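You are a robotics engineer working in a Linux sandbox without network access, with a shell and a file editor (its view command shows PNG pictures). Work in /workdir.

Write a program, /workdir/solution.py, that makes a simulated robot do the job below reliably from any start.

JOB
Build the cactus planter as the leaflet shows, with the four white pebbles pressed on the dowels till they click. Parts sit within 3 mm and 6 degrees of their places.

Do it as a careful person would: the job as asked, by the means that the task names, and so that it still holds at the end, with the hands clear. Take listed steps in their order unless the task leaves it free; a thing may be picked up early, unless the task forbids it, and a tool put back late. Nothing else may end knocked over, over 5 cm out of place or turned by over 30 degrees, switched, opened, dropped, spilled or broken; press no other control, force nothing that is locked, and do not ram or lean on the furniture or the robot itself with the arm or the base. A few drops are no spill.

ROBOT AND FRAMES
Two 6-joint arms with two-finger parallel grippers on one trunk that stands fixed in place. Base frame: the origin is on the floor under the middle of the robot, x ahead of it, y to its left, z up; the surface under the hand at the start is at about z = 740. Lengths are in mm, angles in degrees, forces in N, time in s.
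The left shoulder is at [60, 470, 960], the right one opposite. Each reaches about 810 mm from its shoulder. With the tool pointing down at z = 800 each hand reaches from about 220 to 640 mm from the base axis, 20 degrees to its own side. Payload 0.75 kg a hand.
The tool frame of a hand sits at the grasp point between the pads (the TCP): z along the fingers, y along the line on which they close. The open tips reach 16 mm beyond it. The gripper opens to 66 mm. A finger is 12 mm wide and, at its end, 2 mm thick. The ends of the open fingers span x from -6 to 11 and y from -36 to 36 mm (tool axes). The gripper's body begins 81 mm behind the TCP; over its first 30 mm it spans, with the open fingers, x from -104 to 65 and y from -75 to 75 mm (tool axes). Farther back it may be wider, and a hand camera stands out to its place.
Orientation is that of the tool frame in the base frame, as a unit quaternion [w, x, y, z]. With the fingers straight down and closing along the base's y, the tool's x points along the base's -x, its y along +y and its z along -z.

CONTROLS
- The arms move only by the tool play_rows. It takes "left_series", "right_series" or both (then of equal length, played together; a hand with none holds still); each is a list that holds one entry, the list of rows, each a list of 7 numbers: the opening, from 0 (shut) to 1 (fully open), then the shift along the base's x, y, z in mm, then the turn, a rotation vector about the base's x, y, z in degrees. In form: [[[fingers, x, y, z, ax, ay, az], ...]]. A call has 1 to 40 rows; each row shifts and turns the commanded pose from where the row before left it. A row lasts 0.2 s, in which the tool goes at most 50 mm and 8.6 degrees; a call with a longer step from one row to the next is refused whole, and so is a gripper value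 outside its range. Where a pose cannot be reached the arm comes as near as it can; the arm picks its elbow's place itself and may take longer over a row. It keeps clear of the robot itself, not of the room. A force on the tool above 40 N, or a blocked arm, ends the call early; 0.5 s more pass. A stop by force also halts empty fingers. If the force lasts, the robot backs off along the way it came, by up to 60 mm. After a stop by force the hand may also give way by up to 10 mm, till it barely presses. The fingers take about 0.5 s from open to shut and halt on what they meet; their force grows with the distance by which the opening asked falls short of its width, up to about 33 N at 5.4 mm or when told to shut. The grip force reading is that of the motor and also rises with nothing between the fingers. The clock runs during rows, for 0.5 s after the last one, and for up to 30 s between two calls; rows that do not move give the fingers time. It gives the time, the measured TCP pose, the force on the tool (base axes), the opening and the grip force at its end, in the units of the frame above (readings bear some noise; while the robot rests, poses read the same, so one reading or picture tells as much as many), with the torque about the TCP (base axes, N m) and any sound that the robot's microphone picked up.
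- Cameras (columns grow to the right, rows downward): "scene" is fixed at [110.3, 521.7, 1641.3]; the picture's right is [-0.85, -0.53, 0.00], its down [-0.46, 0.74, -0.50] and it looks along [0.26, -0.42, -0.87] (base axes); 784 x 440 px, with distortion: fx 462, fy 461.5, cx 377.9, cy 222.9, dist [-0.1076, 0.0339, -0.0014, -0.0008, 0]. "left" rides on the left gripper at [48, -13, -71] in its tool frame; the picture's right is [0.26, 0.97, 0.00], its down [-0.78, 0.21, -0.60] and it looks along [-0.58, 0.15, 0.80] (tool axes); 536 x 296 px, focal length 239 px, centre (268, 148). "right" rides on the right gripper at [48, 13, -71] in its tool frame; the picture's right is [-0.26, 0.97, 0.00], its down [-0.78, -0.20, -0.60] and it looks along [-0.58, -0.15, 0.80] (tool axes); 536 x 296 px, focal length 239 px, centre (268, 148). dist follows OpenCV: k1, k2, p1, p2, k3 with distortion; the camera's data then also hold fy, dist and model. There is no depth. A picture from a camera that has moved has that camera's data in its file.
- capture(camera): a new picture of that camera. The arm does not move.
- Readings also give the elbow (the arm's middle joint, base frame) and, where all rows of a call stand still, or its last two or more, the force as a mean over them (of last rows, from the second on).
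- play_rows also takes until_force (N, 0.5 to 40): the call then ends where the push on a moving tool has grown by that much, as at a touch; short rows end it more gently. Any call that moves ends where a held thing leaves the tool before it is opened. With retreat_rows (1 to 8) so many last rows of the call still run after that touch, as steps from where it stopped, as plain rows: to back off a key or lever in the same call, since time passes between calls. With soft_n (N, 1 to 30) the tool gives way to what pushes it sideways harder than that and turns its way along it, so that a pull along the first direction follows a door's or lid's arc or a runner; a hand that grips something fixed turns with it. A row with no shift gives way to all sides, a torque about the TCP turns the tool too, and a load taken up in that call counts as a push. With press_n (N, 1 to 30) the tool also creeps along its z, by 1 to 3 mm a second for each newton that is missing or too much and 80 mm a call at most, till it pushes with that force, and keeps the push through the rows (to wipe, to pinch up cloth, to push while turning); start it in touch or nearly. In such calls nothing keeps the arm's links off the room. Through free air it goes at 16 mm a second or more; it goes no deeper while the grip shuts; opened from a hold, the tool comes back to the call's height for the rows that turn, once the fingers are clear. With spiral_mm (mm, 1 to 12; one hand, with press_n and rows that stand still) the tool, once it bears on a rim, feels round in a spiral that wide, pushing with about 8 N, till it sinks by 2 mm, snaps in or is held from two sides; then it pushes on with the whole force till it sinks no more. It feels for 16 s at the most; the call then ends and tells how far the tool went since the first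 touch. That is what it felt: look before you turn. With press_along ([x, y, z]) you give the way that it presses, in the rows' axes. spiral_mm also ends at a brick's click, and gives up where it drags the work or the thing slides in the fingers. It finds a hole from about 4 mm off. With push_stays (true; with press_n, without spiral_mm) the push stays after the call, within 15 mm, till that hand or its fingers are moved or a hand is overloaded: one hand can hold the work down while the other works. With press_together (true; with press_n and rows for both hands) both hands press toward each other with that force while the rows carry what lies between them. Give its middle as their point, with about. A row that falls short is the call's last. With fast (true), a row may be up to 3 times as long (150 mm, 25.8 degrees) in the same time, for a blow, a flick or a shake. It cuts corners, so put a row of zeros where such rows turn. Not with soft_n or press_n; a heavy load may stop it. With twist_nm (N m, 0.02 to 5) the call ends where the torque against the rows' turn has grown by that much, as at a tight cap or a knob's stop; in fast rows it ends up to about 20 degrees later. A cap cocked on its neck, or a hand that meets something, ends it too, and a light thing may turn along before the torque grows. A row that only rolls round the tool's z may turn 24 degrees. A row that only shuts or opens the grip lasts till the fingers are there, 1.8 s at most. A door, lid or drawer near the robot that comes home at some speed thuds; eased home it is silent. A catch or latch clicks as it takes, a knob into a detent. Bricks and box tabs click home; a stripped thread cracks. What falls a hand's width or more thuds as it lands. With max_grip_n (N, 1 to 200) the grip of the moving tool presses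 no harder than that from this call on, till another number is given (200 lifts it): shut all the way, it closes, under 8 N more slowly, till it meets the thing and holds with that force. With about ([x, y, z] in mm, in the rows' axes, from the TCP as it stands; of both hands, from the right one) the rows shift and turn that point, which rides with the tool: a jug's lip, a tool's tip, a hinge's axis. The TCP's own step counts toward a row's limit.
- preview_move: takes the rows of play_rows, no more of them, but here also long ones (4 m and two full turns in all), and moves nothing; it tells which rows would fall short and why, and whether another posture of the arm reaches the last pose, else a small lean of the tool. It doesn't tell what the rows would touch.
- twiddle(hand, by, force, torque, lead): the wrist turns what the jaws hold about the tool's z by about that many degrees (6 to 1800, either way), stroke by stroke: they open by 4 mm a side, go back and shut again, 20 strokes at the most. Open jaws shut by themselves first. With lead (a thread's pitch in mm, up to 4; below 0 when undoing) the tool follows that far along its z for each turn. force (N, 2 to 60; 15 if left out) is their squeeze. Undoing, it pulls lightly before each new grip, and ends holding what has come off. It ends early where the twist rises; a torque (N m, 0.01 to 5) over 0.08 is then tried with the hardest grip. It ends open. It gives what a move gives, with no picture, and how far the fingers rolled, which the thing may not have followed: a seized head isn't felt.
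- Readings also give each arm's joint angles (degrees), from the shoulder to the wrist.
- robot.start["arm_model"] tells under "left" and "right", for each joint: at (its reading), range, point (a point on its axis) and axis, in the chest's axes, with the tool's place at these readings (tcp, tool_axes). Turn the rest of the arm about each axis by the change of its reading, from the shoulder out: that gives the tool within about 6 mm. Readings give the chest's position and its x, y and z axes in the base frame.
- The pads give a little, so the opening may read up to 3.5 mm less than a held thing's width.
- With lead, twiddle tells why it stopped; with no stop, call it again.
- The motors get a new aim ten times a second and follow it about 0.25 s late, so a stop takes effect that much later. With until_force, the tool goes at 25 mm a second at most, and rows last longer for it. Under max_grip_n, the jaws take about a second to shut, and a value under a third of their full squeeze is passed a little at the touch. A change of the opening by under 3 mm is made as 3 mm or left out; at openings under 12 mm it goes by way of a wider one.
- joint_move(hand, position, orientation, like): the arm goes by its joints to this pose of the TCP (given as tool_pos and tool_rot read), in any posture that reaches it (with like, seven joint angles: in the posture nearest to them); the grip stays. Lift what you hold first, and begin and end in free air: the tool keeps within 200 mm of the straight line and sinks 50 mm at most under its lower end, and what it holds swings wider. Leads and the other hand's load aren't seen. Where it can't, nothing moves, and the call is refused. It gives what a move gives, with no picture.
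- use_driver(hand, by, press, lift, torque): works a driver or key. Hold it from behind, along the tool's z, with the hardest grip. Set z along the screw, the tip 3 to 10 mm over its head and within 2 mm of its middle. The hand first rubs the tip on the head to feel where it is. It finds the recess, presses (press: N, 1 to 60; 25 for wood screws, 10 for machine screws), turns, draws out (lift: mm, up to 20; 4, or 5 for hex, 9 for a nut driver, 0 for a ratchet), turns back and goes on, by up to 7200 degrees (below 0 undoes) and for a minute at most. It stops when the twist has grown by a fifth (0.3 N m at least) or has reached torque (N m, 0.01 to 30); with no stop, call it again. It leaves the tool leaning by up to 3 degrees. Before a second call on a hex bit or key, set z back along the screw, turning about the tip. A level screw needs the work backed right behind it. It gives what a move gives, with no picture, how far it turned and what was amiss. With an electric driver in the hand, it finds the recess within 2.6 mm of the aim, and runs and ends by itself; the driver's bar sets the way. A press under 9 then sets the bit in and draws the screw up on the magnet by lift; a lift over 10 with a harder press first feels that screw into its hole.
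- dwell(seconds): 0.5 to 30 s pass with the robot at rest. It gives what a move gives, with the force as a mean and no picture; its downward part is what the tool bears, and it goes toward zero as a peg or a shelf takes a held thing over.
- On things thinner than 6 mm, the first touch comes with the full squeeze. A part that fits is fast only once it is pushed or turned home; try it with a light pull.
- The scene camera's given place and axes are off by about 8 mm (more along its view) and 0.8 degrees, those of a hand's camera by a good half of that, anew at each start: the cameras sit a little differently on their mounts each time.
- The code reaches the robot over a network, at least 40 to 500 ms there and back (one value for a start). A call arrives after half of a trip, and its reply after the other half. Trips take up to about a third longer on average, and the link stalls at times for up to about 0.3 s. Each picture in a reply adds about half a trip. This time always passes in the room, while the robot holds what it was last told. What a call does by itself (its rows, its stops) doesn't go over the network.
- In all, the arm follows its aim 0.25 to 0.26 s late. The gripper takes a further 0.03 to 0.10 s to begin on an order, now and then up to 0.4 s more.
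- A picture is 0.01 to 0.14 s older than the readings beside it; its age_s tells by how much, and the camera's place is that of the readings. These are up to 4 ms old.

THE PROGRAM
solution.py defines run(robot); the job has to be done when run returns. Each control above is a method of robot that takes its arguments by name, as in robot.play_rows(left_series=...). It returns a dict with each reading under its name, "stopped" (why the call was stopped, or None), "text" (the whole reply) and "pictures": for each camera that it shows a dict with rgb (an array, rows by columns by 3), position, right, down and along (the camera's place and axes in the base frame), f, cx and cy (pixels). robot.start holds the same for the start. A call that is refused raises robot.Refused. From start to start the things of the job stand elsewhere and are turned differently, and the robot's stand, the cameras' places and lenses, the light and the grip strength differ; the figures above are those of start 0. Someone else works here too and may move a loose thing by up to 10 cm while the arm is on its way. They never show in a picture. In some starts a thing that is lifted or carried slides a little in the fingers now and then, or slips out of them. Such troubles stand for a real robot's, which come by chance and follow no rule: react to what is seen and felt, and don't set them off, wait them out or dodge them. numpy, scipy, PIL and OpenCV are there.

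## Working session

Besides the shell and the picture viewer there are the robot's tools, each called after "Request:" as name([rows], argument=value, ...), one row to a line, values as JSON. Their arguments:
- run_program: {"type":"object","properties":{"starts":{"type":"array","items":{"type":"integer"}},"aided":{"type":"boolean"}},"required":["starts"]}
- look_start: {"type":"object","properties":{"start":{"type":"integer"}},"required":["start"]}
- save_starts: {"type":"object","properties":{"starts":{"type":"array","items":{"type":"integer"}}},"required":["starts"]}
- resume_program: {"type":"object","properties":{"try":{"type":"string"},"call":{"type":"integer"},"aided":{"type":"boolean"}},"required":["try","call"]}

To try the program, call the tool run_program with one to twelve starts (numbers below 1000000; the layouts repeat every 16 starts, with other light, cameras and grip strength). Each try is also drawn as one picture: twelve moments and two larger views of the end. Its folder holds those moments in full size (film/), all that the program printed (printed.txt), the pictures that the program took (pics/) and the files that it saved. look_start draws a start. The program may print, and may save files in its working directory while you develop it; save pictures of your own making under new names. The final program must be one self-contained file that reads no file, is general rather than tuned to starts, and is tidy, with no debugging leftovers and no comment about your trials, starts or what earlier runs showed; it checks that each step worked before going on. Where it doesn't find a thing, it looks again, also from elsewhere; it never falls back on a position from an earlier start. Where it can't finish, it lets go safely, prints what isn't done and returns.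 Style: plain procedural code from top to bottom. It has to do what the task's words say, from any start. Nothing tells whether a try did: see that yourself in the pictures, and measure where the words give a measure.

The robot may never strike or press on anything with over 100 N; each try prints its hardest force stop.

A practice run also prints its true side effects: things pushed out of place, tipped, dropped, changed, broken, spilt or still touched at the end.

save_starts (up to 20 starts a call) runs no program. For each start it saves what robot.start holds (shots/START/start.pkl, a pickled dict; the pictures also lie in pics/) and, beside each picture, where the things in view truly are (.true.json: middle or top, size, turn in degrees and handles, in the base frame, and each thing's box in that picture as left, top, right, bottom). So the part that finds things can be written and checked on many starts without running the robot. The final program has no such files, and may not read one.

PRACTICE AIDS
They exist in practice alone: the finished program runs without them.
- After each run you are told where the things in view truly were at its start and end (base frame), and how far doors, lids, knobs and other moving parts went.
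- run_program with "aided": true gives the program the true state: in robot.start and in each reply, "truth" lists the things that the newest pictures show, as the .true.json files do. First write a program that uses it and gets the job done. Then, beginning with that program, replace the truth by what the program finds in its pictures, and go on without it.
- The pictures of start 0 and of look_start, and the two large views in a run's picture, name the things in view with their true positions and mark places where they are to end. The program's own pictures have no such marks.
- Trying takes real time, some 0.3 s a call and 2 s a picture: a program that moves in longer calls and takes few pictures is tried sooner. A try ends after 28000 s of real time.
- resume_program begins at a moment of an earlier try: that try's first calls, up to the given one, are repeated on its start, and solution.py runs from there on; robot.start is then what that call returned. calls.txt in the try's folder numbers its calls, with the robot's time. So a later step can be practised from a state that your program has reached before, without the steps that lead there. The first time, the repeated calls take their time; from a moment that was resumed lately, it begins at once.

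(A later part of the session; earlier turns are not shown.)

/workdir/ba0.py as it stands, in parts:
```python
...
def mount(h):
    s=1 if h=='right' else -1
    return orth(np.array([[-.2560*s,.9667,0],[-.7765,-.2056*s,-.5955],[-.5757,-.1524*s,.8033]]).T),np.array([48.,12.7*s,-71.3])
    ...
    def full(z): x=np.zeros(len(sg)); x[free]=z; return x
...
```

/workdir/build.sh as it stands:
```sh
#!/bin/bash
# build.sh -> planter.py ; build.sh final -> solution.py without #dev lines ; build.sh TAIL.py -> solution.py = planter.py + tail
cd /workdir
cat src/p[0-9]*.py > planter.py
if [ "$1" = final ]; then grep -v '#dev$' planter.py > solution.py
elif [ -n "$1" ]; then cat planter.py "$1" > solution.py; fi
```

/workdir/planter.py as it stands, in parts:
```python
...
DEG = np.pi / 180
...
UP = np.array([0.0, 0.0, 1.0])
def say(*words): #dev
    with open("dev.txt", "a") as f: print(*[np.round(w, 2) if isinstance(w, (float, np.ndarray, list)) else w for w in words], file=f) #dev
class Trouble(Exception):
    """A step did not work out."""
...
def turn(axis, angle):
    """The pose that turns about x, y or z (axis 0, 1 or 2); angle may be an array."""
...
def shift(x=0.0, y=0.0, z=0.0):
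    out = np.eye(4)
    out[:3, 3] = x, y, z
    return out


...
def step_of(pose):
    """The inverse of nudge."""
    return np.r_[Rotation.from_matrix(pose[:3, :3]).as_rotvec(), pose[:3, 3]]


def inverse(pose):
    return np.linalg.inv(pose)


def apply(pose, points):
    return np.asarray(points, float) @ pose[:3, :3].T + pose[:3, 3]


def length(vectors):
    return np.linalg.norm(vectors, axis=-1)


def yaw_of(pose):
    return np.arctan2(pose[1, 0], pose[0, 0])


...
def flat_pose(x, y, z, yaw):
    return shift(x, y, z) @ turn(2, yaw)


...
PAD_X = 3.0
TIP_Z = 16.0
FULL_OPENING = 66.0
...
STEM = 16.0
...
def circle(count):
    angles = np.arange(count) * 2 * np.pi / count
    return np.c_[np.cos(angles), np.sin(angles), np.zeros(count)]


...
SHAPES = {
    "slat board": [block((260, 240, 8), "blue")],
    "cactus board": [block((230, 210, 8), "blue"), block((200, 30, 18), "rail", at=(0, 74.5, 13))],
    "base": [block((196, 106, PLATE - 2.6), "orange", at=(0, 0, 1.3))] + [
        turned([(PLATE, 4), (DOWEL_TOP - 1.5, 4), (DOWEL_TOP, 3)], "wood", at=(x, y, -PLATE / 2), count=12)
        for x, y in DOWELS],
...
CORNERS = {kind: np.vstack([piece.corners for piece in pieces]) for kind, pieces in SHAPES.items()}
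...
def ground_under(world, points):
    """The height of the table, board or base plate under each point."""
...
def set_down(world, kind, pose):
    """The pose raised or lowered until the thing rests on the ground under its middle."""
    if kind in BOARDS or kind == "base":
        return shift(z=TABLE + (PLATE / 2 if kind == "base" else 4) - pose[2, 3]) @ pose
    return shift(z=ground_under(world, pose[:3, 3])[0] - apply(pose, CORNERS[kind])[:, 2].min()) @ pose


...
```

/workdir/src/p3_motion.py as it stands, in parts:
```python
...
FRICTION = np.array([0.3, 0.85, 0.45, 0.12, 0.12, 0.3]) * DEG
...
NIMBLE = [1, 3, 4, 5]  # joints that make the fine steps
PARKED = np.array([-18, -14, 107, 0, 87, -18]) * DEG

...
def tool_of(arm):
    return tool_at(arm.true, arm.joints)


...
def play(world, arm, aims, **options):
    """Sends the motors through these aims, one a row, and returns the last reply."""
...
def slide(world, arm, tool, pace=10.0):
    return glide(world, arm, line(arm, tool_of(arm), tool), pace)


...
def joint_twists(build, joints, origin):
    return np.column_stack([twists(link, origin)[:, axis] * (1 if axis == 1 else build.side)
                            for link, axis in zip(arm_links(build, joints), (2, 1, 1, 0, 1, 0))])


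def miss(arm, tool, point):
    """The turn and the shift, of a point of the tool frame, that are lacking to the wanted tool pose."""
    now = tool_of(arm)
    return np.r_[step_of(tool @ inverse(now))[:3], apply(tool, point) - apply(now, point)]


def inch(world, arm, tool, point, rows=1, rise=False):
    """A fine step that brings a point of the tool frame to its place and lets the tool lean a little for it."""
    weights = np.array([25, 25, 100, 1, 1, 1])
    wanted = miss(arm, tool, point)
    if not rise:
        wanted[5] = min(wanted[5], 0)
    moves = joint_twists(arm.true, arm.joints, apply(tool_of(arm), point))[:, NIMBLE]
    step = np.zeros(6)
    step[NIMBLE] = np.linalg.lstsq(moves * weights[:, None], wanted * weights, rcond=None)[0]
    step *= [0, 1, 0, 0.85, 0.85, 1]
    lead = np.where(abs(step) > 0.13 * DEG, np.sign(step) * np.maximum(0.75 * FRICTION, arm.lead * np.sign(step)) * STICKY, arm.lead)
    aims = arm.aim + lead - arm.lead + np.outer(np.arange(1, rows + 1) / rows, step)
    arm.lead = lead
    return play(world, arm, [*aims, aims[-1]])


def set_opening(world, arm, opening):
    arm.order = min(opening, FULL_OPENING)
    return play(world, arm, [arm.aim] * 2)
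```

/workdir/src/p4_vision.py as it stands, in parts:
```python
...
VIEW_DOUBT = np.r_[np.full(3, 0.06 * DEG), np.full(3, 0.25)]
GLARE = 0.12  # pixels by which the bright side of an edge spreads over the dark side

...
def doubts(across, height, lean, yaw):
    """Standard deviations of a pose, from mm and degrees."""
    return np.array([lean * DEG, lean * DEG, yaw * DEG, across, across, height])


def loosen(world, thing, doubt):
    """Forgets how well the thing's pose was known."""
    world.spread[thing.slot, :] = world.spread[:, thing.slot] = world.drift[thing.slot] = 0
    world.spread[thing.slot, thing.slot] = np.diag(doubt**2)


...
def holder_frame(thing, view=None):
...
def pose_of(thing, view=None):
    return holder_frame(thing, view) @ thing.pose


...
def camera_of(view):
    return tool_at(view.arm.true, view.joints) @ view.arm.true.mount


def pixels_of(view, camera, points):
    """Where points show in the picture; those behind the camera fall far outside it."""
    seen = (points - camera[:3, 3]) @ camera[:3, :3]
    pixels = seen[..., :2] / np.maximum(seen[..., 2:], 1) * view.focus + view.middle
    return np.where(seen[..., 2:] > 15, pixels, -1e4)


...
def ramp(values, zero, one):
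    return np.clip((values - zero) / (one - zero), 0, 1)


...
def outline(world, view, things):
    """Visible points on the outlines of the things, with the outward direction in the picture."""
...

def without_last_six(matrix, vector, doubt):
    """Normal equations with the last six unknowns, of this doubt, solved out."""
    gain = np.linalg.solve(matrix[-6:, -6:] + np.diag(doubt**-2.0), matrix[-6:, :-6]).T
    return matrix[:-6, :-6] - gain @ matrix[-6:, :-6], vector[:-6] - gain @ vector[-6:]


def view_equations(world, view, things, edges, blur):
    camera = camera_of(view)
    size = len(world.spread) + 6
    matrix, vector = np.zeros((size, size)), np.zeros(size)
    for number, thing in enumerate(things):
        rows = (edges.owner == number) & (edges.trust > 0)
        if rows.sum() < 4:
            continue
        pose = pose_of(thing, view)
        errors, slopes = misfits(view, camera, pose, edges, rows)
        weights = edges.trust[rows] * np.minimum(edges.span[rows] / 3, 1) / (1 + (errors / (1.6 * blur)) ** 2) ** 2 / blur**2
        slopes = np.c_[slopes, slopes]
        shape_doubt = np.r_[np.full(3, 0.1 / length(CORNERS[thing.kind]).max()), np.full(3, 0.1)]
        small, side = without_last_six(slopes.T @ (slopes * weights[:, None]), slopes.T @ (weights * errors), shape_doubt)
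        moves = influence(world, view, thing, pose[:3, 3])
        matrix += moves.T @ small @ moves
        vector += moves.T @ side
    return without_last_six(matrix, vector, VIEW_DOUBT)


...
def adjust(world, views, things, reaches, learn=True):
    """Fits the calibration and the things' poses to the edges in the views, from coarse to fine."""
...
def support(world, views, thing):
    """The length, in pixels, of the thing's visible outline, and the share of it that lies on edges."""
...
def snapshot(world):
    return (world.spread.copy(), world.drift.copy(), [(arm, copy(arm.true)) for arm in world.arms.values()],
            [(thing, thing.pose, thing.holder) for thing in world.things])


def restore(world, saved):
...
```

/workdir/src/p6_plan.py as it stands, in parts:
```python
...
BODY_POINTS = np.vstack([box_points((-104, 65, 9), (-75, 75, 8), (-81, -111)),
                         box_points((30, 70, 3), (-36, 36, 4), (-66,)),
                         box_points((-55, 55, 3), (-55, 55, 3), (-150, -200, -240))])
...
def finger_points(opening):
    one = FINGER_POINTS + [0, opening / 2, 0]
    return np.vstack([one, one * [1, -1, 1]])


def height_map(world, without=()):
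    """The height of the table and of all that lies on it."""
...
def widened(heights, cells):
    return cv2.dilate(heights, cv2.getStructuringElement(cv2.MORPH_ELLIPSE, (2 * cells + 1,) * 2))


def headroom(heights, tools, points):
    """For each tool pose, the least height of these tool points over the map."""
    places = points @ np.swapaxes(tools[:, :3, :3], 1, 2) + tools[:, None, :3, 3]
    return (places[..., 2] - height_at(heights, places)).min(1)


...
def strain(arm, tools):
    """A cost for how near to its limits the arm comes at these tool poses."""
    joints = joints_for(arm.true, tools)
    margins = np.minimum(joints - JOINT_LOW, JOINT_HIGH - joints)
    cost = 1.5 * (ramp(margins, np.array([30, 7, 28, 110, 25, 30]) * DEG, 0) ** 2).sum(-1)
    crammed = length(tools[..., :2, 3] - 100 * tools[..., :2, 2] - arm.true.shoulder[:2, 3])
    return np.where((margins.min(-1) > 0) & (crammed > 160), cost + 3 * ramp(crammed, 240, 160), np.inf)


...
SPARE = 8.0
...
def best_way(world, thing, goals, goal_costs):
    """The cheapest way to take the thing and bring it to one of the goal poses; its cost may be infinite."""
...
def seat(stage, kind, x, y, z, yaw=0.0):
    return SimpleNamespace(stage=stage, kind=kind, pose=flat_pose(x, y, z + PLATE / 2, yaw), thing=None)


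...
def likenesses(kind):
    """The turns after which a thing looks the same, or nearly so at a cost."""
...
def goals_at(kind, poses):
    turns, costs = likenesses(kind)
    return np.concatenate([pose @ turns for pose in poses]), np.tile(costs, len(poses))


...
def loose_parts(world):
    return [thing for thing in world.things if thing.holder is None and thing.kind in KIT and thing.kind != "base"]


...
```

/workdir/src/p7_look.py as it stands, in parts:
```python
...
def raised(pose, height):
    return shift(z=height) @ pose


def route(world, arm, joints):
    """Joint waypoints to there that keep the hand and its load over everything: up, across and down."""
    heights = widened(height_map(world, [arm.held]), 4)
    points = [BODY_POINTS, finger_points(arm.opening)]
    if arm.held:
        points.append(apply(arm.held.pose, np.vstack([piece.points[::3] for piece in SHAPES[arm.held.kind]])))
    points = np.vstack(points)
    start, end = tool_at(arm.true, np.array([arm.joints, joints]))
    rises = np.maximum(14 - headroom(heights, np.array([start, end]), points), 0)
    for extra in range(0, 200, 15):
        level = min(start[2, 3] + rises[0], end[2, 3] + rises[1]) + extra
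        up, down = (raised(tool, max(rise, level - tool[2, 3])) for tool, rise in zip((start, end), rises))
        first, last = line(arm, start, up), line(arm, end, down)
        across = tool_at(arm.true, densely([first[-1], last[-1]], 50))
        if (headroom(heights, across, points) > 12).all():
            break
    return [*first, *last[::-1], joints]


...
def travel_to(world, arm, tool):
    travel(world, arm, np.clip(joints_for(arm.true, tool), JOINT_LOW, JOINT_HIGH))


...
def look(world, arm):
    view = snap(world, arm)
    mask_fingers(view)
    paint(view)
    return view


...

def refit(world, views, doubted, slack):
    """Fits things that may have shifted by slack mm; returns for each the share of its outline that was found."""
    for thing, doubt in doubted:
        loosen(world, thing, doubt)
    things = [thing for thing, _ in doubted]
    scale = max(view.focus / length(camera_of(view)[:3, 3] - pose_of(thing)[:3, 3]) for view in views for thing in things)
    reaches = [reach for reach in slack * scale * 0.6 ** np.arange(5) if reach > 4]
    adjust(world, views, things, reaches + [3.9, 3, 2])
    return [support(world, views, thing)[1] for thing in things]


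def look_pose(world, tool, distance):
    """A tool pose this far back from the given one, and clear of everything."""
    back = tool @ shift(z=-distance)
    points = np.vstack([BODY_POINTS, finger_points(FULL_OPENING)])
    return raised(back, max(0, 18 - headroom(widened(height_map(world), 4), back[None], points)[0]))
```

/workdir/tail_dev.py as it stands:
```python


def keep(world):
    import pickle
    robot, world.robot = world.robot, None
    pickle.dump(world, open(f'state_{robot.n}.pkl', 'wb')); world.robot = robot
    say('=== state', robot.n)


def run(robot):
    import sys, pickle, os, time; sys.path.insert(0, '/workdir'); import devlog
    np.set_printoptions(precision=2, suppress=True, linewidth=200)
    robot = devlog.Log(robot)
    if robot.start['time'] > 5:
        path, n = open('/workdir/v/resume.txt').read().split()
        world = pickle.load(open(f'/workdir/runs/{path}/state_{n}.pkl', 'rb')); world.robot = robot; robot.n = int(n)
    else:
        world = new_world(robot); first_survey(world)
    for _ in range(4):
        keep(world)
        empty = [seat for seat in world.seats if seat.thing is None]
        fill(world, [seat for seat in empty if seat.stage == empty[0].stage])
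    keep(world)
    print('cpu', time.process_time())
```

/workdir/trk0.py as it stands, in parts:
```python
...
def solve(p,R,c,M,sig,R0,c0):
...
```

View /workdir/v/a.png

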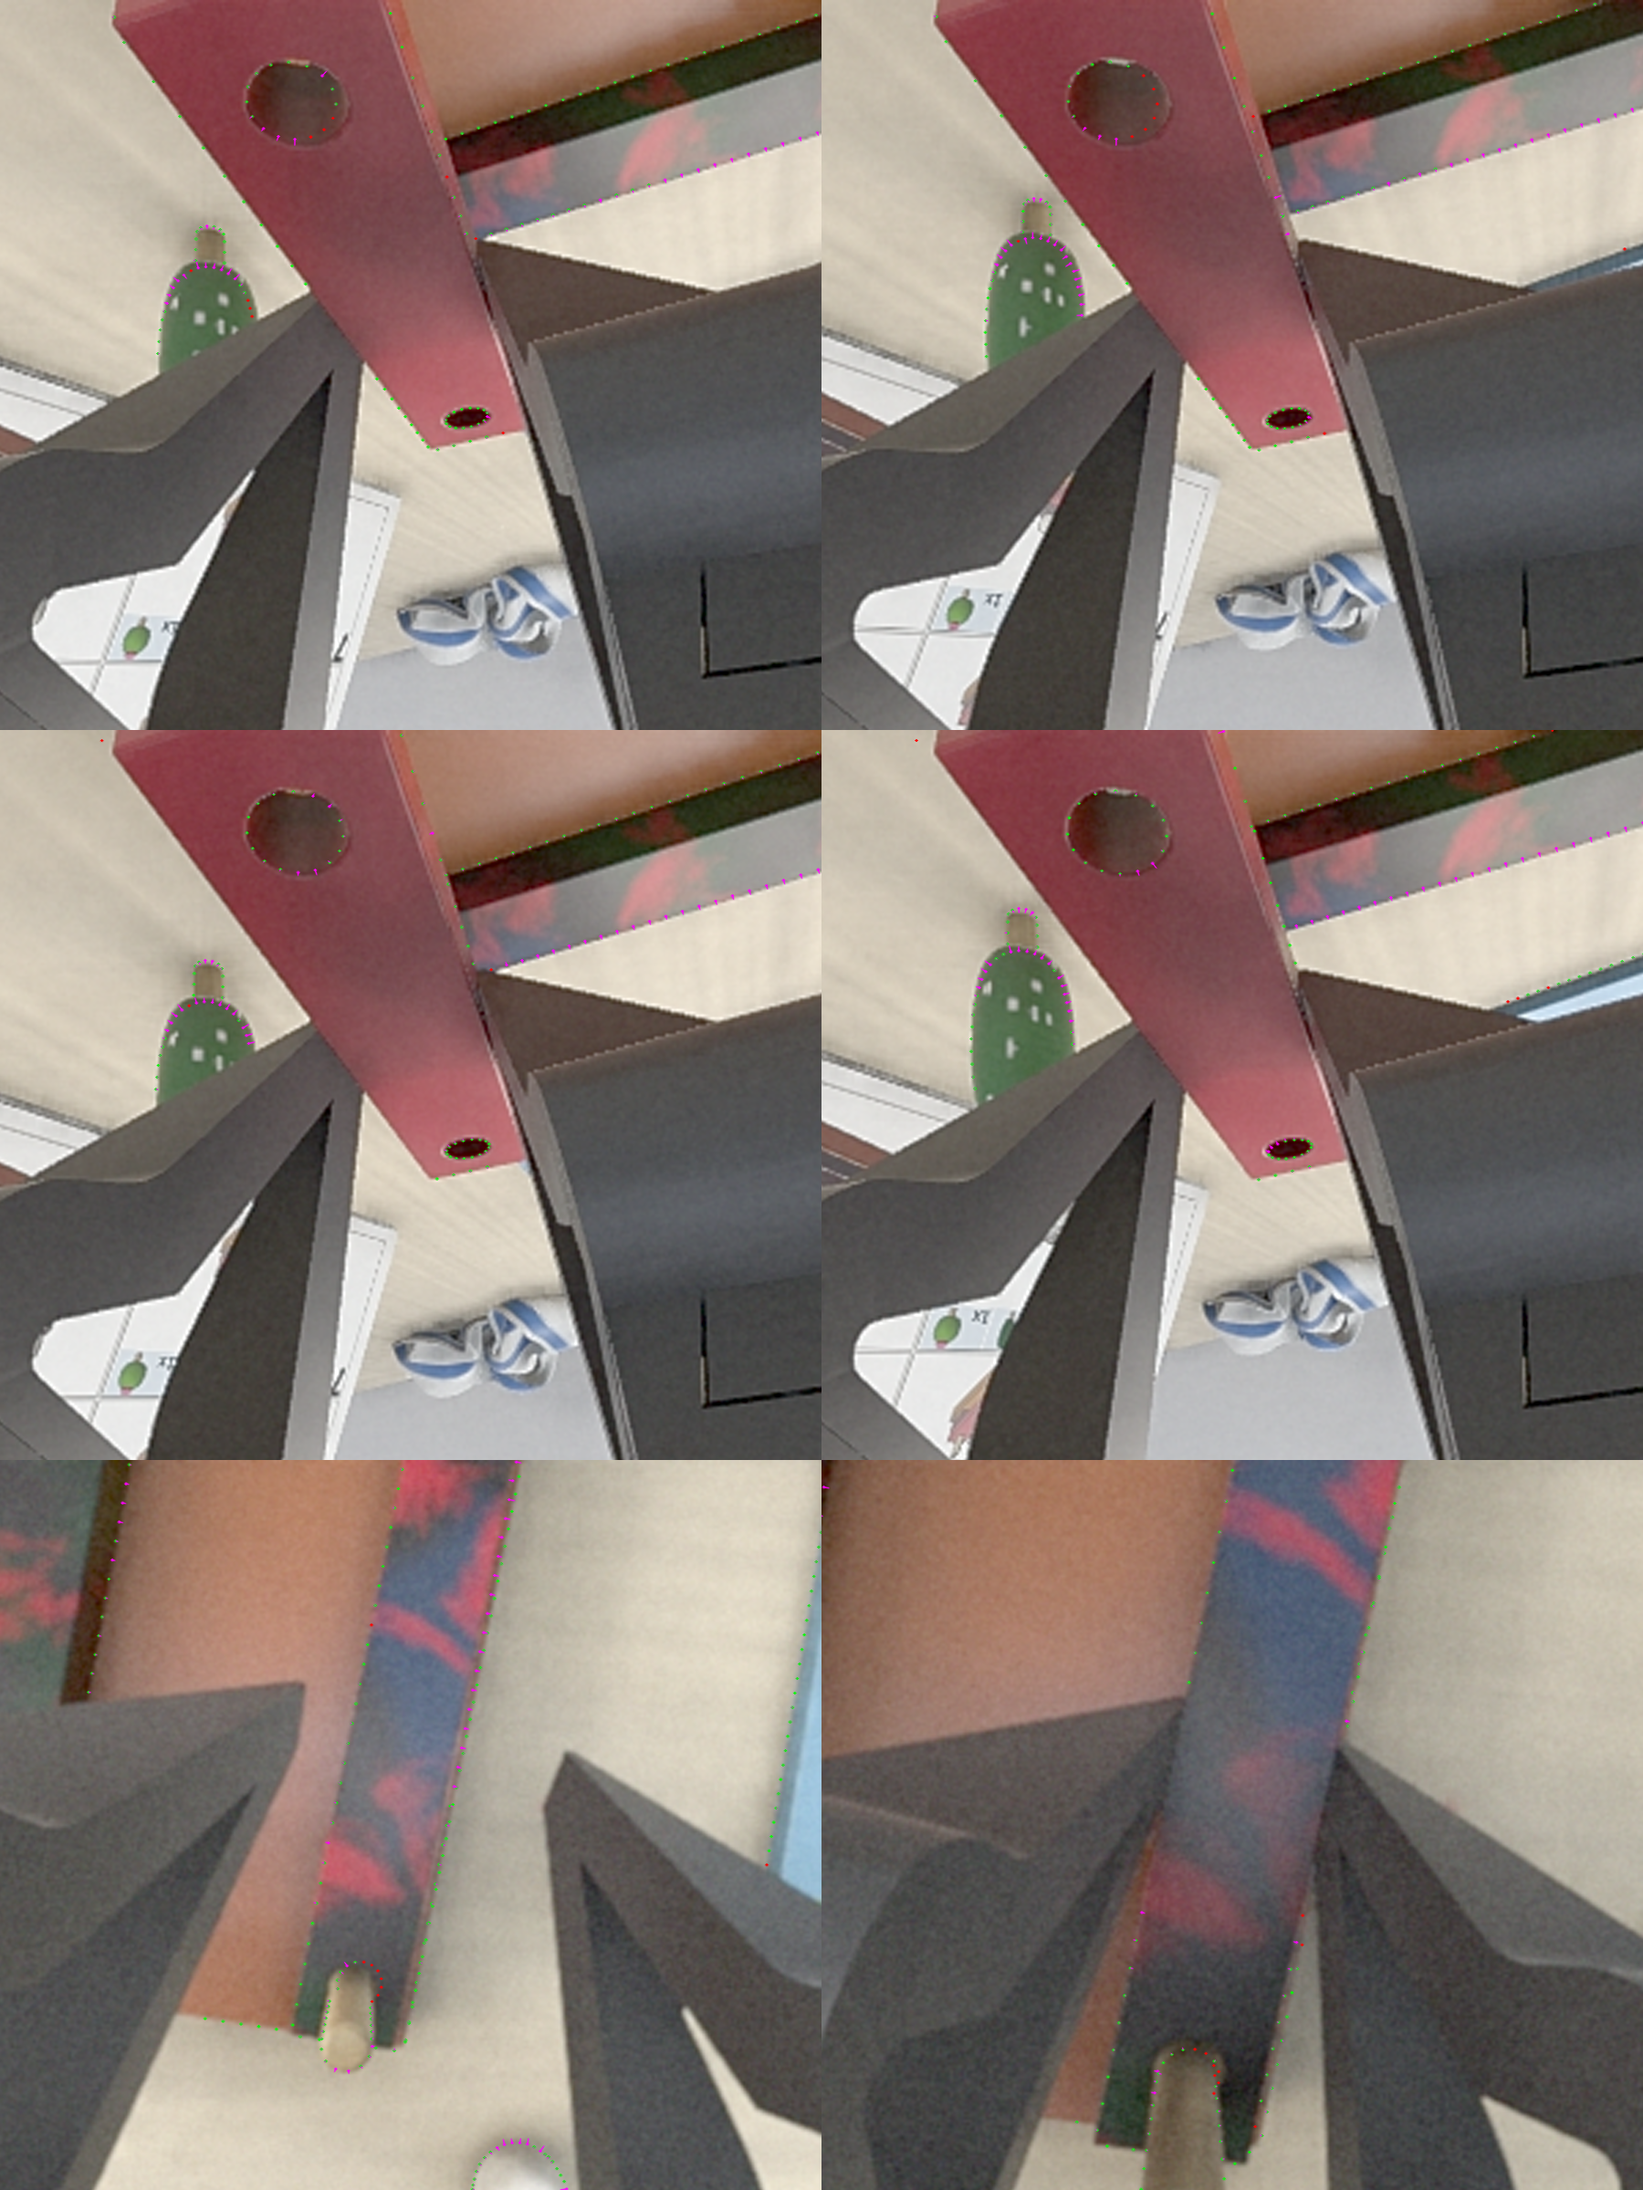

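```bash
cd /workdir && python - <<'E'
def sub(path,a,b):
    s=open(path).read(); assert s.count(a)==1,(path,a,s.count(a)); open(path,'w').write(s.replace(a,b))
p='src/p4_vision.py'
sub(p,'''def without_last_six(matrix, vector, doubt):
    """Normal equations with the last six unknowns, of this doubt, solved out."""
    gain = np.linalg.solve(matrix[-6:, -6:] + np.diag(doubt**-2.0), matrix[-6:, :-6]).T
    return matrix[:-6, :-6] - gain @ matrix[-6:, :-6], vector[:-6] - gain @ vector[-6:]
''','''def solve_out(matrix, vector, doubt):
    """Normal equations without their last unknowns, which have this doubt."""
    n = len(matrix) - len(doubt)
    gain = np.linalg.solve(matrix[n:, n:] + np.diag(doubt**-2.0), matrix[n:, :n]).T
    return matrix[:n, :n] - gain @ matrix[n:, :n], vector[:n] - gain @ vector[n:]
''')
sub(p,'''        slopes = np.c_[slopes, slopes]
        shape_doubt = np.r_[np.full(3, 0.1 / length(CORNERS[thing.kind]).max()), np.full(3, 0.1)]
        small, side = without_last_six(''','''        slopes = np.c_[slopes, slopes, edges.scale[rows]]
        shape_doubt = np.r_[np.full(3, 0.1 / length(CORNERS[thing.kind]).max()), np.full(3, 0.1), SIZE_DOUBT]
        small, side = solve_out(''')
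sub(p,"return without_last_six(matrix","return solve_out(matrix")
sub(p,"GLARE = 0.12","SIZE_DOUBT = 0.3  # how far a whole outline may lie outside or inside the shape\nGLARE = 0.12")
p='src/p3_motion.py'
s=open(p).read(); a=s.index("def inch("); b=s.index("def set_opening")
s=s[:a]+'''def inch(world, arm, tool, point, rows=1):
    """A fine step, never upward, that brings a point of the tool frame to its place; the tool may lean a little for it.

    The motors ignore very small changes, so the step begins with a nod that stays within the shoulder's friction."""
    weights = np.array([25, 25, 100, 1, 1, 1])
    wanted = miss(arm, tool, point) * [0.7, 0.7, 0.7, 0.7, 0.7, 1]
    wanted[5] = min(wanted[5], 0)
    moves = joint_twists(arm.true, arm.joints, apply(tool_of(arm), point))[:, NIMBLE]
    step = np.zeros(6)
    step[NIMBLE] = np.linalg.lstsq(moves * weights[:, None], wanted * weights, rcond=None)[0]
    lead = arm.lead.copy()
    lead[1] = max(lead[1], 0.75 * FRICTION[1])
    if abs(step[5]) > 0.2 * DEG:
        lead[5] = 0.75 * FRICTION[5] * np.sign(step[5])
    aims = arm.aim + lead - arm.lead + np.outer(np.arange(1, rows + 1) / rows, step)
    arm.lead = lead
    return play(world, arm, [aims[0] - NOD, *aims, aims[-1]])


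'''+s[b:]
s=s.replace("PARKED =","NOD = np.array([0, 0.5, 0, 0, 0, 0]) * DEG\nPARKED =",1)
open(p,'w').write(s)
p='src/p6_plan.py'
sub(p,'''    cost = 1.5 * (ramp(margins, np.array([30, 7, 28, 110, 25, 30]) * DEG, 0) ** 2).sum(-1)
''','''    cost = ramp(margins, np.array([30, 7, 48, 110, 25, 30]) * DEG, 0) ** 2 @ [1.5, 1.5, 4, 1.5, 1.5, 1.5]
''')
E
cat > /tmp/e.py <<'E'
s=open('/workdir/src/p7_look.py').read()
a=s.index("def refit(")
s=s[:a]+'''def refit(world, views, doubted, slack):
    """Fits things that may have shifted by slack mm; returns for each the share of its outline that was found."""
    for thing, doubt in doubted:
        loosen(world, thing, doubt)
    things = [thing for thing, _ in doubted]
    scale = max(view.focus / length(camera_of(view)[:3, 3] - pose_of(things[0])[:3, 3]) for view in views)
    reaches = [reach for reach in slack * scale * 0.6 ** np.arange(5) if reach > 4]
    before = [thing.pose for thing in things] #dev
    adjust(world, views, things, reaches + [3.9, 3, 2])
    for b, t in zip(before, things): say("  fit", world.robot and world.robot.n, t.kind, list(support(world, views, t)), step_of(inverse(b) @ t.pose) / ([DEG] * 3 + [1] * 3)) if t is things[0] or t is world.base else 0 #dev
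    return [support(world, views, thing)[1] for thing in things]


def vantage(world, arm, tool, point, column):
    """A tool pose, turned like the given one, whose camera shows the point in this column, above the fingers."""
    ray = (tool @ arm.true.mount)[:3, :3] @ [column, -0.3, 1]
    eye = apply(tool, arm.true.mount[:3, 3])
    tools = np.array([shift(*(point - ray * distance - eye)) @ tool for distance in range(130, 260, 20)])
    room = headroom(widened(height_map(world, [arm.held]), 4), tools, hand_points(arm))
    best = np.argmin(20 * ramp(room, 16, -50) + np.minimum(strain(arm, tools), 8) + 0.5 * np.arange(len(tools)))
    return raised(tools[best], max(16 - room[best], 0))
'''
s=s.replace('''def route(''','''def hand_points(arm):
    """Points on the hand and on what it holds, in the tool frame."""
    points = [BODY_POINTS, finger_points(arm.opening), finger_points(arm.order)]
    if arm.held:
        points += [apply(arm.held.pose, piece.points[::3]) for piece in SHAPES[arm.held.kind]]
    return np.vstack(points)


def route(''')
s=s.replace('''    heights = widened(height_map(world, [arm.held]), 4)
    points = [BODY_POINTS, finger_points(arm.opening)]
    if arm.held:
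        points.append(apply(arm.held.pose, np.vstack([piece.points[::3] for piece in SHAPES[arm.held.kind]])))
    points = np.vstack(points)
''','''    heights, points = widened(height_map(world, [arm.held]), 4), hand_points(arm)
''')
open('/workdir/src/p7_look.py','w').write(s)
E
python /tmp/e.py
cat > src/p8_handle.py <<'E'


# ---------------------------------------------------------------- taking and putting

GRIP_DOUBT = np.r_[np.array([1, 0.7, 1]) * DEG, 0.6, 0.5, 0.5]
SLIP_DOUBT = np.r_[np.array([1.5, 6, 1.5]) * DEG, 3, 0.6, 3]
BASE_DOUBT = doubts(3, 0.2, 0.05, 1.5)
SEATED_DOUBT = doubts(0.5, 0.2, 0.1, 0.3)
ENTRY = [50.0, 37.0, 24.0, 11.0, 39.0, STEM]  # how far the parts of each stage slide to their seats
PECKS = [(0, 0), (0, 0), (1.8, 0), (-1.8, 0), (0, 1.6), (0, -1.6), (3.2, 0), (-3.2, 0)]


def tie(world, thing, holder, doubt):
    """Gives the thing a new holder and leaves it where it is."""
    pose = pose_of(thing)
    thing.holder = holder
    thing.pose = inverse(holder_frame(thing)) @ pose
    loosen(world, thing, doubt)


def level_out(world, thing):
    """Sets a thing exactly level on its ground if that is how it lies; returns the doubt that suits it."""
    pose, kind = thing.pose, thing.kind
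    level = flat_pose(*pose[:3, 3], yaw_of(pose)) @ turn(0, np.pi * (pose[2, 2] < 0))
    corners = apply(level, CORNERS[kind])
    highest = ground_under(world, corners[corners[:, 2] < corners[:, 2].min() + 1]).max()
    if abs(pose[2, 2]) < np.cos(12 * DEG) or kind != "base" and ground_under(world, pose[:3, 3] + 3 * circle(8)).min() < highest:
        return doubts(4, 1, 3, 4)
    thing.pose = set_down(world, kind, level)
    return doubts(4, 0.2, 0.1, 4)


def align(world, arm, tool, point, slack):
    """Brings a point of the tool frame down to its place in fine steps, and within slack of it sideways."""
    for _ in range(10):
        lack = miss(arm, tool, point)
        say("  align", lack[:3] / DEG, lack[3:]) #dev
        if lack[5] > -1.5 and length(lack[3:5]) + 50 * abs(lack[2]) < slack:
            break
        inch(world, arm, raised(tool, max(-lack[5] - 6, 0)), point)
        slack += 0.06


def lower(world, arm, tool, point, stride):
    """Lowers the tool to its pose by strides; returns how far above it the hand has met something."""
    lag, gap = 0, -miss(arm, tool, point)[5]
    while gap > 1 and lag < 7:
        step = min(max(gap, 2.5), stride)
        inch(world, arm, raised(tool, gap - step), point, int(step / 3) + 1)
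        before, gap = gap, -miss(arm, tool, point)[5]
        lag = max(lag + step - 1.5 * max(before - gap, 0), 0)
        say("  lower", miss(arm, tool, point)[:3] / DEG, miss(arm, tool, point)[3:], "lag", lag) #dev
    return gap


def take(world, thing, goals):
    """Looks at the thing and grips it in the way that suits one of the goal poses best."""
    way = best_way(world, thing, *goals)
    for _ in range(3):
        if not np.isfinite(way.cost):
            raise Trouble(f"the {thing.kind} is out of reach")
        arm, planned = way.arm, way.tool
        arm.order = min(way.width + 2 * SPARE, FULL_OPENING)
        travel_to(world, arm, vantage(world, arm, way.tool, apply(thing.pose, way.point), 0))
        say("take", thing.kind, arm.hand, "cost", way.cost) #dev
        views = [look(world, arm)]
        refit(world, views, [(thing, level_out(world, thing))], 6)
        way = best_way(world, thing, *goals)
        if np.isfinite(way.cost) and way.arm is arm and length(step_of(inverse(planned) @ way.tool)[:3]) < 20 * DEG:
            break
    top = apply(thing.pose, CORNERS[thing.kind])[:, 2].max()
    slide(world, arm, raised(way.tool, top - way.tool[2, 3] + TIP_Z + 10), 15)
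    before = apply(thing.pose, way.point)
    refit(world, [look(world, arm)], [(thing, level_out(world, thing) * [1, 1, 0.4, 0.3, 0.3, 1])], 2)
    tool = shift(*(apply(thing.pose, way.point) - before)) @ way.tool
    slide(world, arm, raised(tool, 6), 7)
    align(world, arm, tool, [PAD_X, 0, 8], 2.5)
    set_opening(world, arm, 0)
    say(" grip", arm.opening, "of", way.width, "tilt", np.arcsin(-tool[2, 0]) / DEG, "joints", arm.joints / DEG) #dev
    if not -5 < arm.opening - way.width < 3:
        raise Trouble(f"the {thing.kind} was not gripped")
    view = look(world, arm)
    arm.held = thing
    tie(world, thing, arm, GRIP_DOUBT)
    point = apply(thing.pose, way.point)
    gripped = inverse(way.hold)
    pitch = step_of(thing.pose @ way.hold)[1]
    thing.pose = shift(point[0], 0, point[2]) @ turn(1, pitch) @ shift(*-apply(gripped, way.point)) @ gripped
    refit(world, [view], [(thing, GRIP_DOUBT)], 2)
    return way


def check_hold(world, arm, view):
    """Follows the held thing if the picture shows that it has slid in the fingers."""
    thing, saved, before = arm.held, snapshot(world), pose_of(arm.held, view)
    edges = outline(world, view, [thing])
    share = refit(world, [view], [(thing, SLIP_DOUBT)], 5)[0]
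    moves = pixels_of(view, camera_of(view), apply(pose_of(thing, view), edges.local)) - edges.pixels
    slid = np.sqrt(np.mean(((moves * edges.normals).sum(1) / edges.scale) ** 2))
    say("  slid", slid) #dev
    if slid < 0.6:
        restore(world, saved)
    return share


def let_go(world, arm, width):
    arm.held = None
    set_opening(world, arm, width + 2 * SPARE)
    slide(world, arm, raised(tool_of(arm), 45), 10)


def assembly(world):
    """The base and all parts on it, each with its doubt."""
    return [(world.base, BASE_DOUBT)] + [(seat.thing, SEATED_DOUBT) for seat in world.seats if seat.thing]


def sight_seat(world, arm, seat, tool):
    """Looks at the seat from two sides with the hand turned as it will be there."""
    reach = abs(CORNERS[seat.kind][:, 0]).max() - 20
    ends = apply(world.base.pose @ seat.pose, [[side * max(reach, 0), 0, ENTRY[seat.stage] - 20] for side in (-1, 1)])
    pairs = [[vantage(world, arm, tool, end, column) for end, column in zip(ends, columns)]
             for columns in ((-0.5, 0.5), (0.5, -0.5), (0.5, 0.5), (-0.5, -0.5))]
    costs = [np.minimum(strain(arm, np.array(pair)), 20).sum() + 2 * (i > 1) for i, pair in enumerate(pairs)]
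    views = []
    for pose in pairs[np.argmin(costs)]:
        travel_to(world, arm, pose)
        views.append(look(world, arm))
    check_hold(world, arm, views[-1])
    return refit(world, views, assembly(world), 5)


def fit_in(world, seat, way):
    arm, thing, base = way.arm, way.thing, world.base
    entry = ENTRY[seat.stage]
    turns = likenesses(thing.kind)[0]
    target = seat.pose @ turns[length((base.pose @ seat.pose @ turns - way.goal).reshape(-1, 16)).argmin()]
    point = apply(inverse(target) @ seat.pose, [0, 0, CORNERS[thing.kind][:, 2].min()])

    def tool(height, peck=(0, 0)):
        pose = raised(base.pose @ target, height) @ inverse(thing.pose)
        ahead = np.cross(pose[:3, 1], UP)
        return shift(*(peck[0] * ahead + peck[1] * np.cross(UP, ahead))) @ pose

    slide(world, arm, raised(tool_of(arm), 35), 8)
    check_hold(world, arm, look(world, arm))
    sight_seat(world, arm, seat, tool(entry))
    travel_to(world, arm, tool(entry + 28))
    for peck in PECKS:
        slide(world, arm, tool(entry + 12, peck), 6)
        check_hold(world, arm, look(world, arm))
        align(world, arm, tool(entry + 5, peck), apply(thing.pose, point), 0.6)
        gap = lower(world, arm, tool(entry - 7, peck), apply(thing.pose, point), 9)
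        say(" entry gap", gap, peck, arm.joints / DEG) #dev
        if gap < 3.5:
            break
        slide(world, arm, raised(tool_of(arm), 24), 8)
    gap = lower(world, arm, tool(-1), apply(thing.pose, point), 12)
    say(" seat gap", gap) #dev
    let_go(world, arm, way.width)
    thing.holder, thing.pose, seat.thing = base, target, thing
    refit(world, [look(world, arm)], assembly(world)[::-1], 3)


def fill(world, seats):
    options = []
    for thing in loose_parts(world):
        own = [seat for seat in seats if seat.kind == thing.kind]
        if own:
            goals = goals_at(thing.kind, [world.base.pose @ seat.pose for seat in own])
            options.append((best_way(world, thing, *goals).cost, thing, goals, own))
    cost, thing, goals, own = min(options, key=lambda option: option[0])
    way = take(world, thing, goals)
    fit_in(world, min(own, key=lambda seat: length((world.base.pose @ seat.pose - way.goal)[:3, 3])), way)
E
python - <<'E'
s=open('/workdir/tail_dev.py').read()
s=s.replace("        path, n = open('/workdir/v/resume.txt').read().split()\n","        text = open(os.environ.get('RESUME', '/workdir/v/resume.txt')).read(); open('resume.txt', 'w').write(text); path, n = text.split()\n")
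s=s.replace("range(4)","range(6)")
open('/workdir/tail_dev.py','w').write(s)
E
./build.sh tail_dev.py && python -c "import solution" && echo "012_start46 62" > v/resume.txt && ./ev.sh
```

```text
32 cpu 3+9[0.78] rms 0.42 off [-2.3 -2.4 -0.1] [] 0 ['pebble e0.1 lean96/0 yaw39 z0.9 sh0.73 sc0.46']
33 cpu 3+8[0.85] rms 0.60 off [ 3.8 -1.8 -0. ] ['bed'] 0 []
34 cpu 3+8[0.77] rms 1.32 off [-5.9  0.6  0.4] [] 0 ['short slat e2.0 lean9/9 yaw0 z-0.7 sh0.97 sc0.85', 'round cactus e1.9 lean0/0 yaw1 z-0.4 sh0.87 sc0.72', 'pebble e2.3 lean97/0 yaw-46 z0.4 sh0.53 sc0.46']
35 cpu 3+9[0.83] rms 0.65 off [-3.4 -2.4 -0.2] [] 0 ['pebble e0.5 lean95/0 yaw-61 z0.1 sh0.71 sc0.50']
36 cpu 3+9[0.85] rms 0.67 off [-3.8  0.9  0.3] [] 0 ['pebble e1.2 lean90/0 yaw-47 z0.8 sh0.65 sc0.52']
37 cpu 3+10[0.77] rms 0.96 off [-1.  -2.2 -0.4] [] 0 ['pebble e2.0 lean0/0 yaw1 z-0.1 sh0.66 sc0.50', 'pebble e0.7 lean93/0 yaw21 z-0.4 sh0.56 sc0.48']
38 cpu 3+9[0.79] rms 1.00 off [-2.2  0.9  0.1] [] 0 ['pebble e1.1 lean91/9 yaw2 z0.1 sh0.70 sc0.44', 'pebble e0.7 lean0/0 yaw-14 z-0.5 sh0.56 sc0.50', 'pebble e0.5 lean104/0 yaw81 z0.4 sh0.56 sc0.45']
39 cpu 3+9[0.81] rms 0.83 off [-6.8  3.2  0.1] [] 0 []
40 cpu 3+9[0.81] rms 1.00 off [-1.4  3.   0.4] [] 0 ['round cactus e2.0 lean0/0 yaw-79 z-0.5 sh0.78 sc0.68', 'pebble e1.2 lean93/0 yaw24 z0.3 sh0.73 sc0.50']
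41 cpu 3+8[0.83] rms 0.67 off [-5.3 -5.1 -0.6] [] 0 ['pebble e1.3 lean97/0 yaw62 z-0.0 sh0.68 sc0.50']
42 cpu 3+9[0.8] rms 1.14 off [ 1.8 -2.1 -0.2] [] 0 ['flat cactus e1.8 lean0/0 yaw-3 z-0.9 sh0.75 sc0.40', 'pebble e1.0 lean91/0 yaw-51 z0.5 sh0.68 sc0.45', 'slat board e2.3 lean0/0 yaw-0 z0.0 sh1.00 sc1.00']
43 cpu 3+10[0.8] rms 0.48 off [1.  0.9 0. ] [] 0 []
44 cpu 3+9[0.8] rms 0.71 off [-6.2  2.8  0.2] [] 0 ['pebble e0.6 lean0/0 yaw-22 z-0.6 sh0.55 sc0.50']
45 cpu 3+8[0.79] rms 1.17 off [-2.3 -1.7 -0.5] [] 0 ['long slat e1.8 lean9/10 yaw-0 z-0.6 sh0.89 sc0.60', 'tall cactus e1.8 lean0/0 yaw-2 z0.4 sh0.78 sc0.49', 'slat board e2.0 lean0/0 yaw-0 z0.1 sh1.00 sc1.00']
46 cpu 3+8[0.82] rms 0.67 off [ 0.  -0.4 -0.2] [] 0 ['pebble e0.6 lean91/0 yaw27 z1.4 sh0.68 sc0.48']
47 cpu 3+9[0.77] rms 0.79 off [-0.8 -0.8  0. ] [] 0 ['pebble e1.9 lean91/0 yaw-44 z0.9 sh0.69 sc0.49', 'pebble e0.5 lean89/0 yaw-0 z-0.2 sh0.67 sc0.49', 'pebble e0.2 lean97/0 yaw70 z-0.4 sh0.59 sc0.48']
```

Request:
resume_program(try="012_start46", call=62, aided=true)

```text
start 46: the program ran to its end; ended at 528 s after 254 calls; force stops 0; side effects: none; picture: runs/016_start46/film.png
truly, at the start (base frame, mm): planter base middle [415.0, -73.0, 774.0], turned 171.0 degrees; long slat middle [410.0, 111.0, 754.0], turned 0.0 degrees; long slat middle [410.0, 163.0, 754.0], turned 0.0 degrees; long slat middle [410.0, 267.0, 754.0], turned 0.0 degrees; long slat middle [359.0, 317.0, 754.0], turned 179.0 degrees; short slat middle [343.0, 29.0, 746.0], turned -175.0 degrees; short slat middle [371.0, 397.0, 746.0], turned 177.0 degrees; gravel bed middle [410.0, -329.0, 774.0], turned -95.0 degrees; round pebble cactus middle [335.0, -198.0, 765.0], turned 142.0 degrees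; tall pebble cactus middle [566.0, -46.0, 775.0], turned 132.0 degrees; flat pebble cactus middle [521.0, -457.0, 771.0], turned -180.0 degrees; pebble finial middle [423.0, -522.0, 750.0], turned 93.0 degrees; pebble finial middle [326.0, -387.0, 758.0], turned 84.0 degrees; pebble finial middle [270.0, -142.0, 750.0], turned -15.0 degrees; pebble finial middle [332.0, -253.0, 758.0], turned -21.0 degrees; slat board middle [410.0, 215.0, 744.0], turned -90.0 degrees
truly, at the end (base frame, mm): planter base middle [415.0, -72.0, 774.0], turned 171.0 degrees; long slat middle [410.0, -110.0, 764.0], turned -9.0 degrees; long slat middle [421.0, -35.0, 764.0], turned 171.0 degrees; long slat middle [410.0, -110.0, 790.0], turned 172.0 degrees; long slat middle [421.0, -35.0, 790.0], turned -9.0 degrees; short slat middle [334.0, -60.0, 777.0], turned -99.0 degrees; gravel bed middle [410.0, -329.0, 774.0], turned -95.0 degrees; tall pebble cactus middle [566.0, -46.0, 775.0], turned 132.0 degrees; flat pebble cactus middle [521.0, -457.0, 771.0], turned -180.0 degrees; pebble finial middle [423.0, -522.0, 750.0], turned 93.0 degrees; pebble finial middle [326.0, -387.0, 758.0], turned 84.0 degrees; pebble finial middle [270.0, -142.0, 750.0], turned -15.0 degrees; pebble finial middle [332.0, -253.0, 758.0], turned -21.0 degrees; cactus board middle [413.0, -330.0, 753.0], turned -95.0 degrees; slat board middle [410.0, 215.0, 744.0], turned -90.0 degrees; leaflet middle [752.0, -19.0, 873.0], turned -79.0 degrees
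cpu 13.993484563
```

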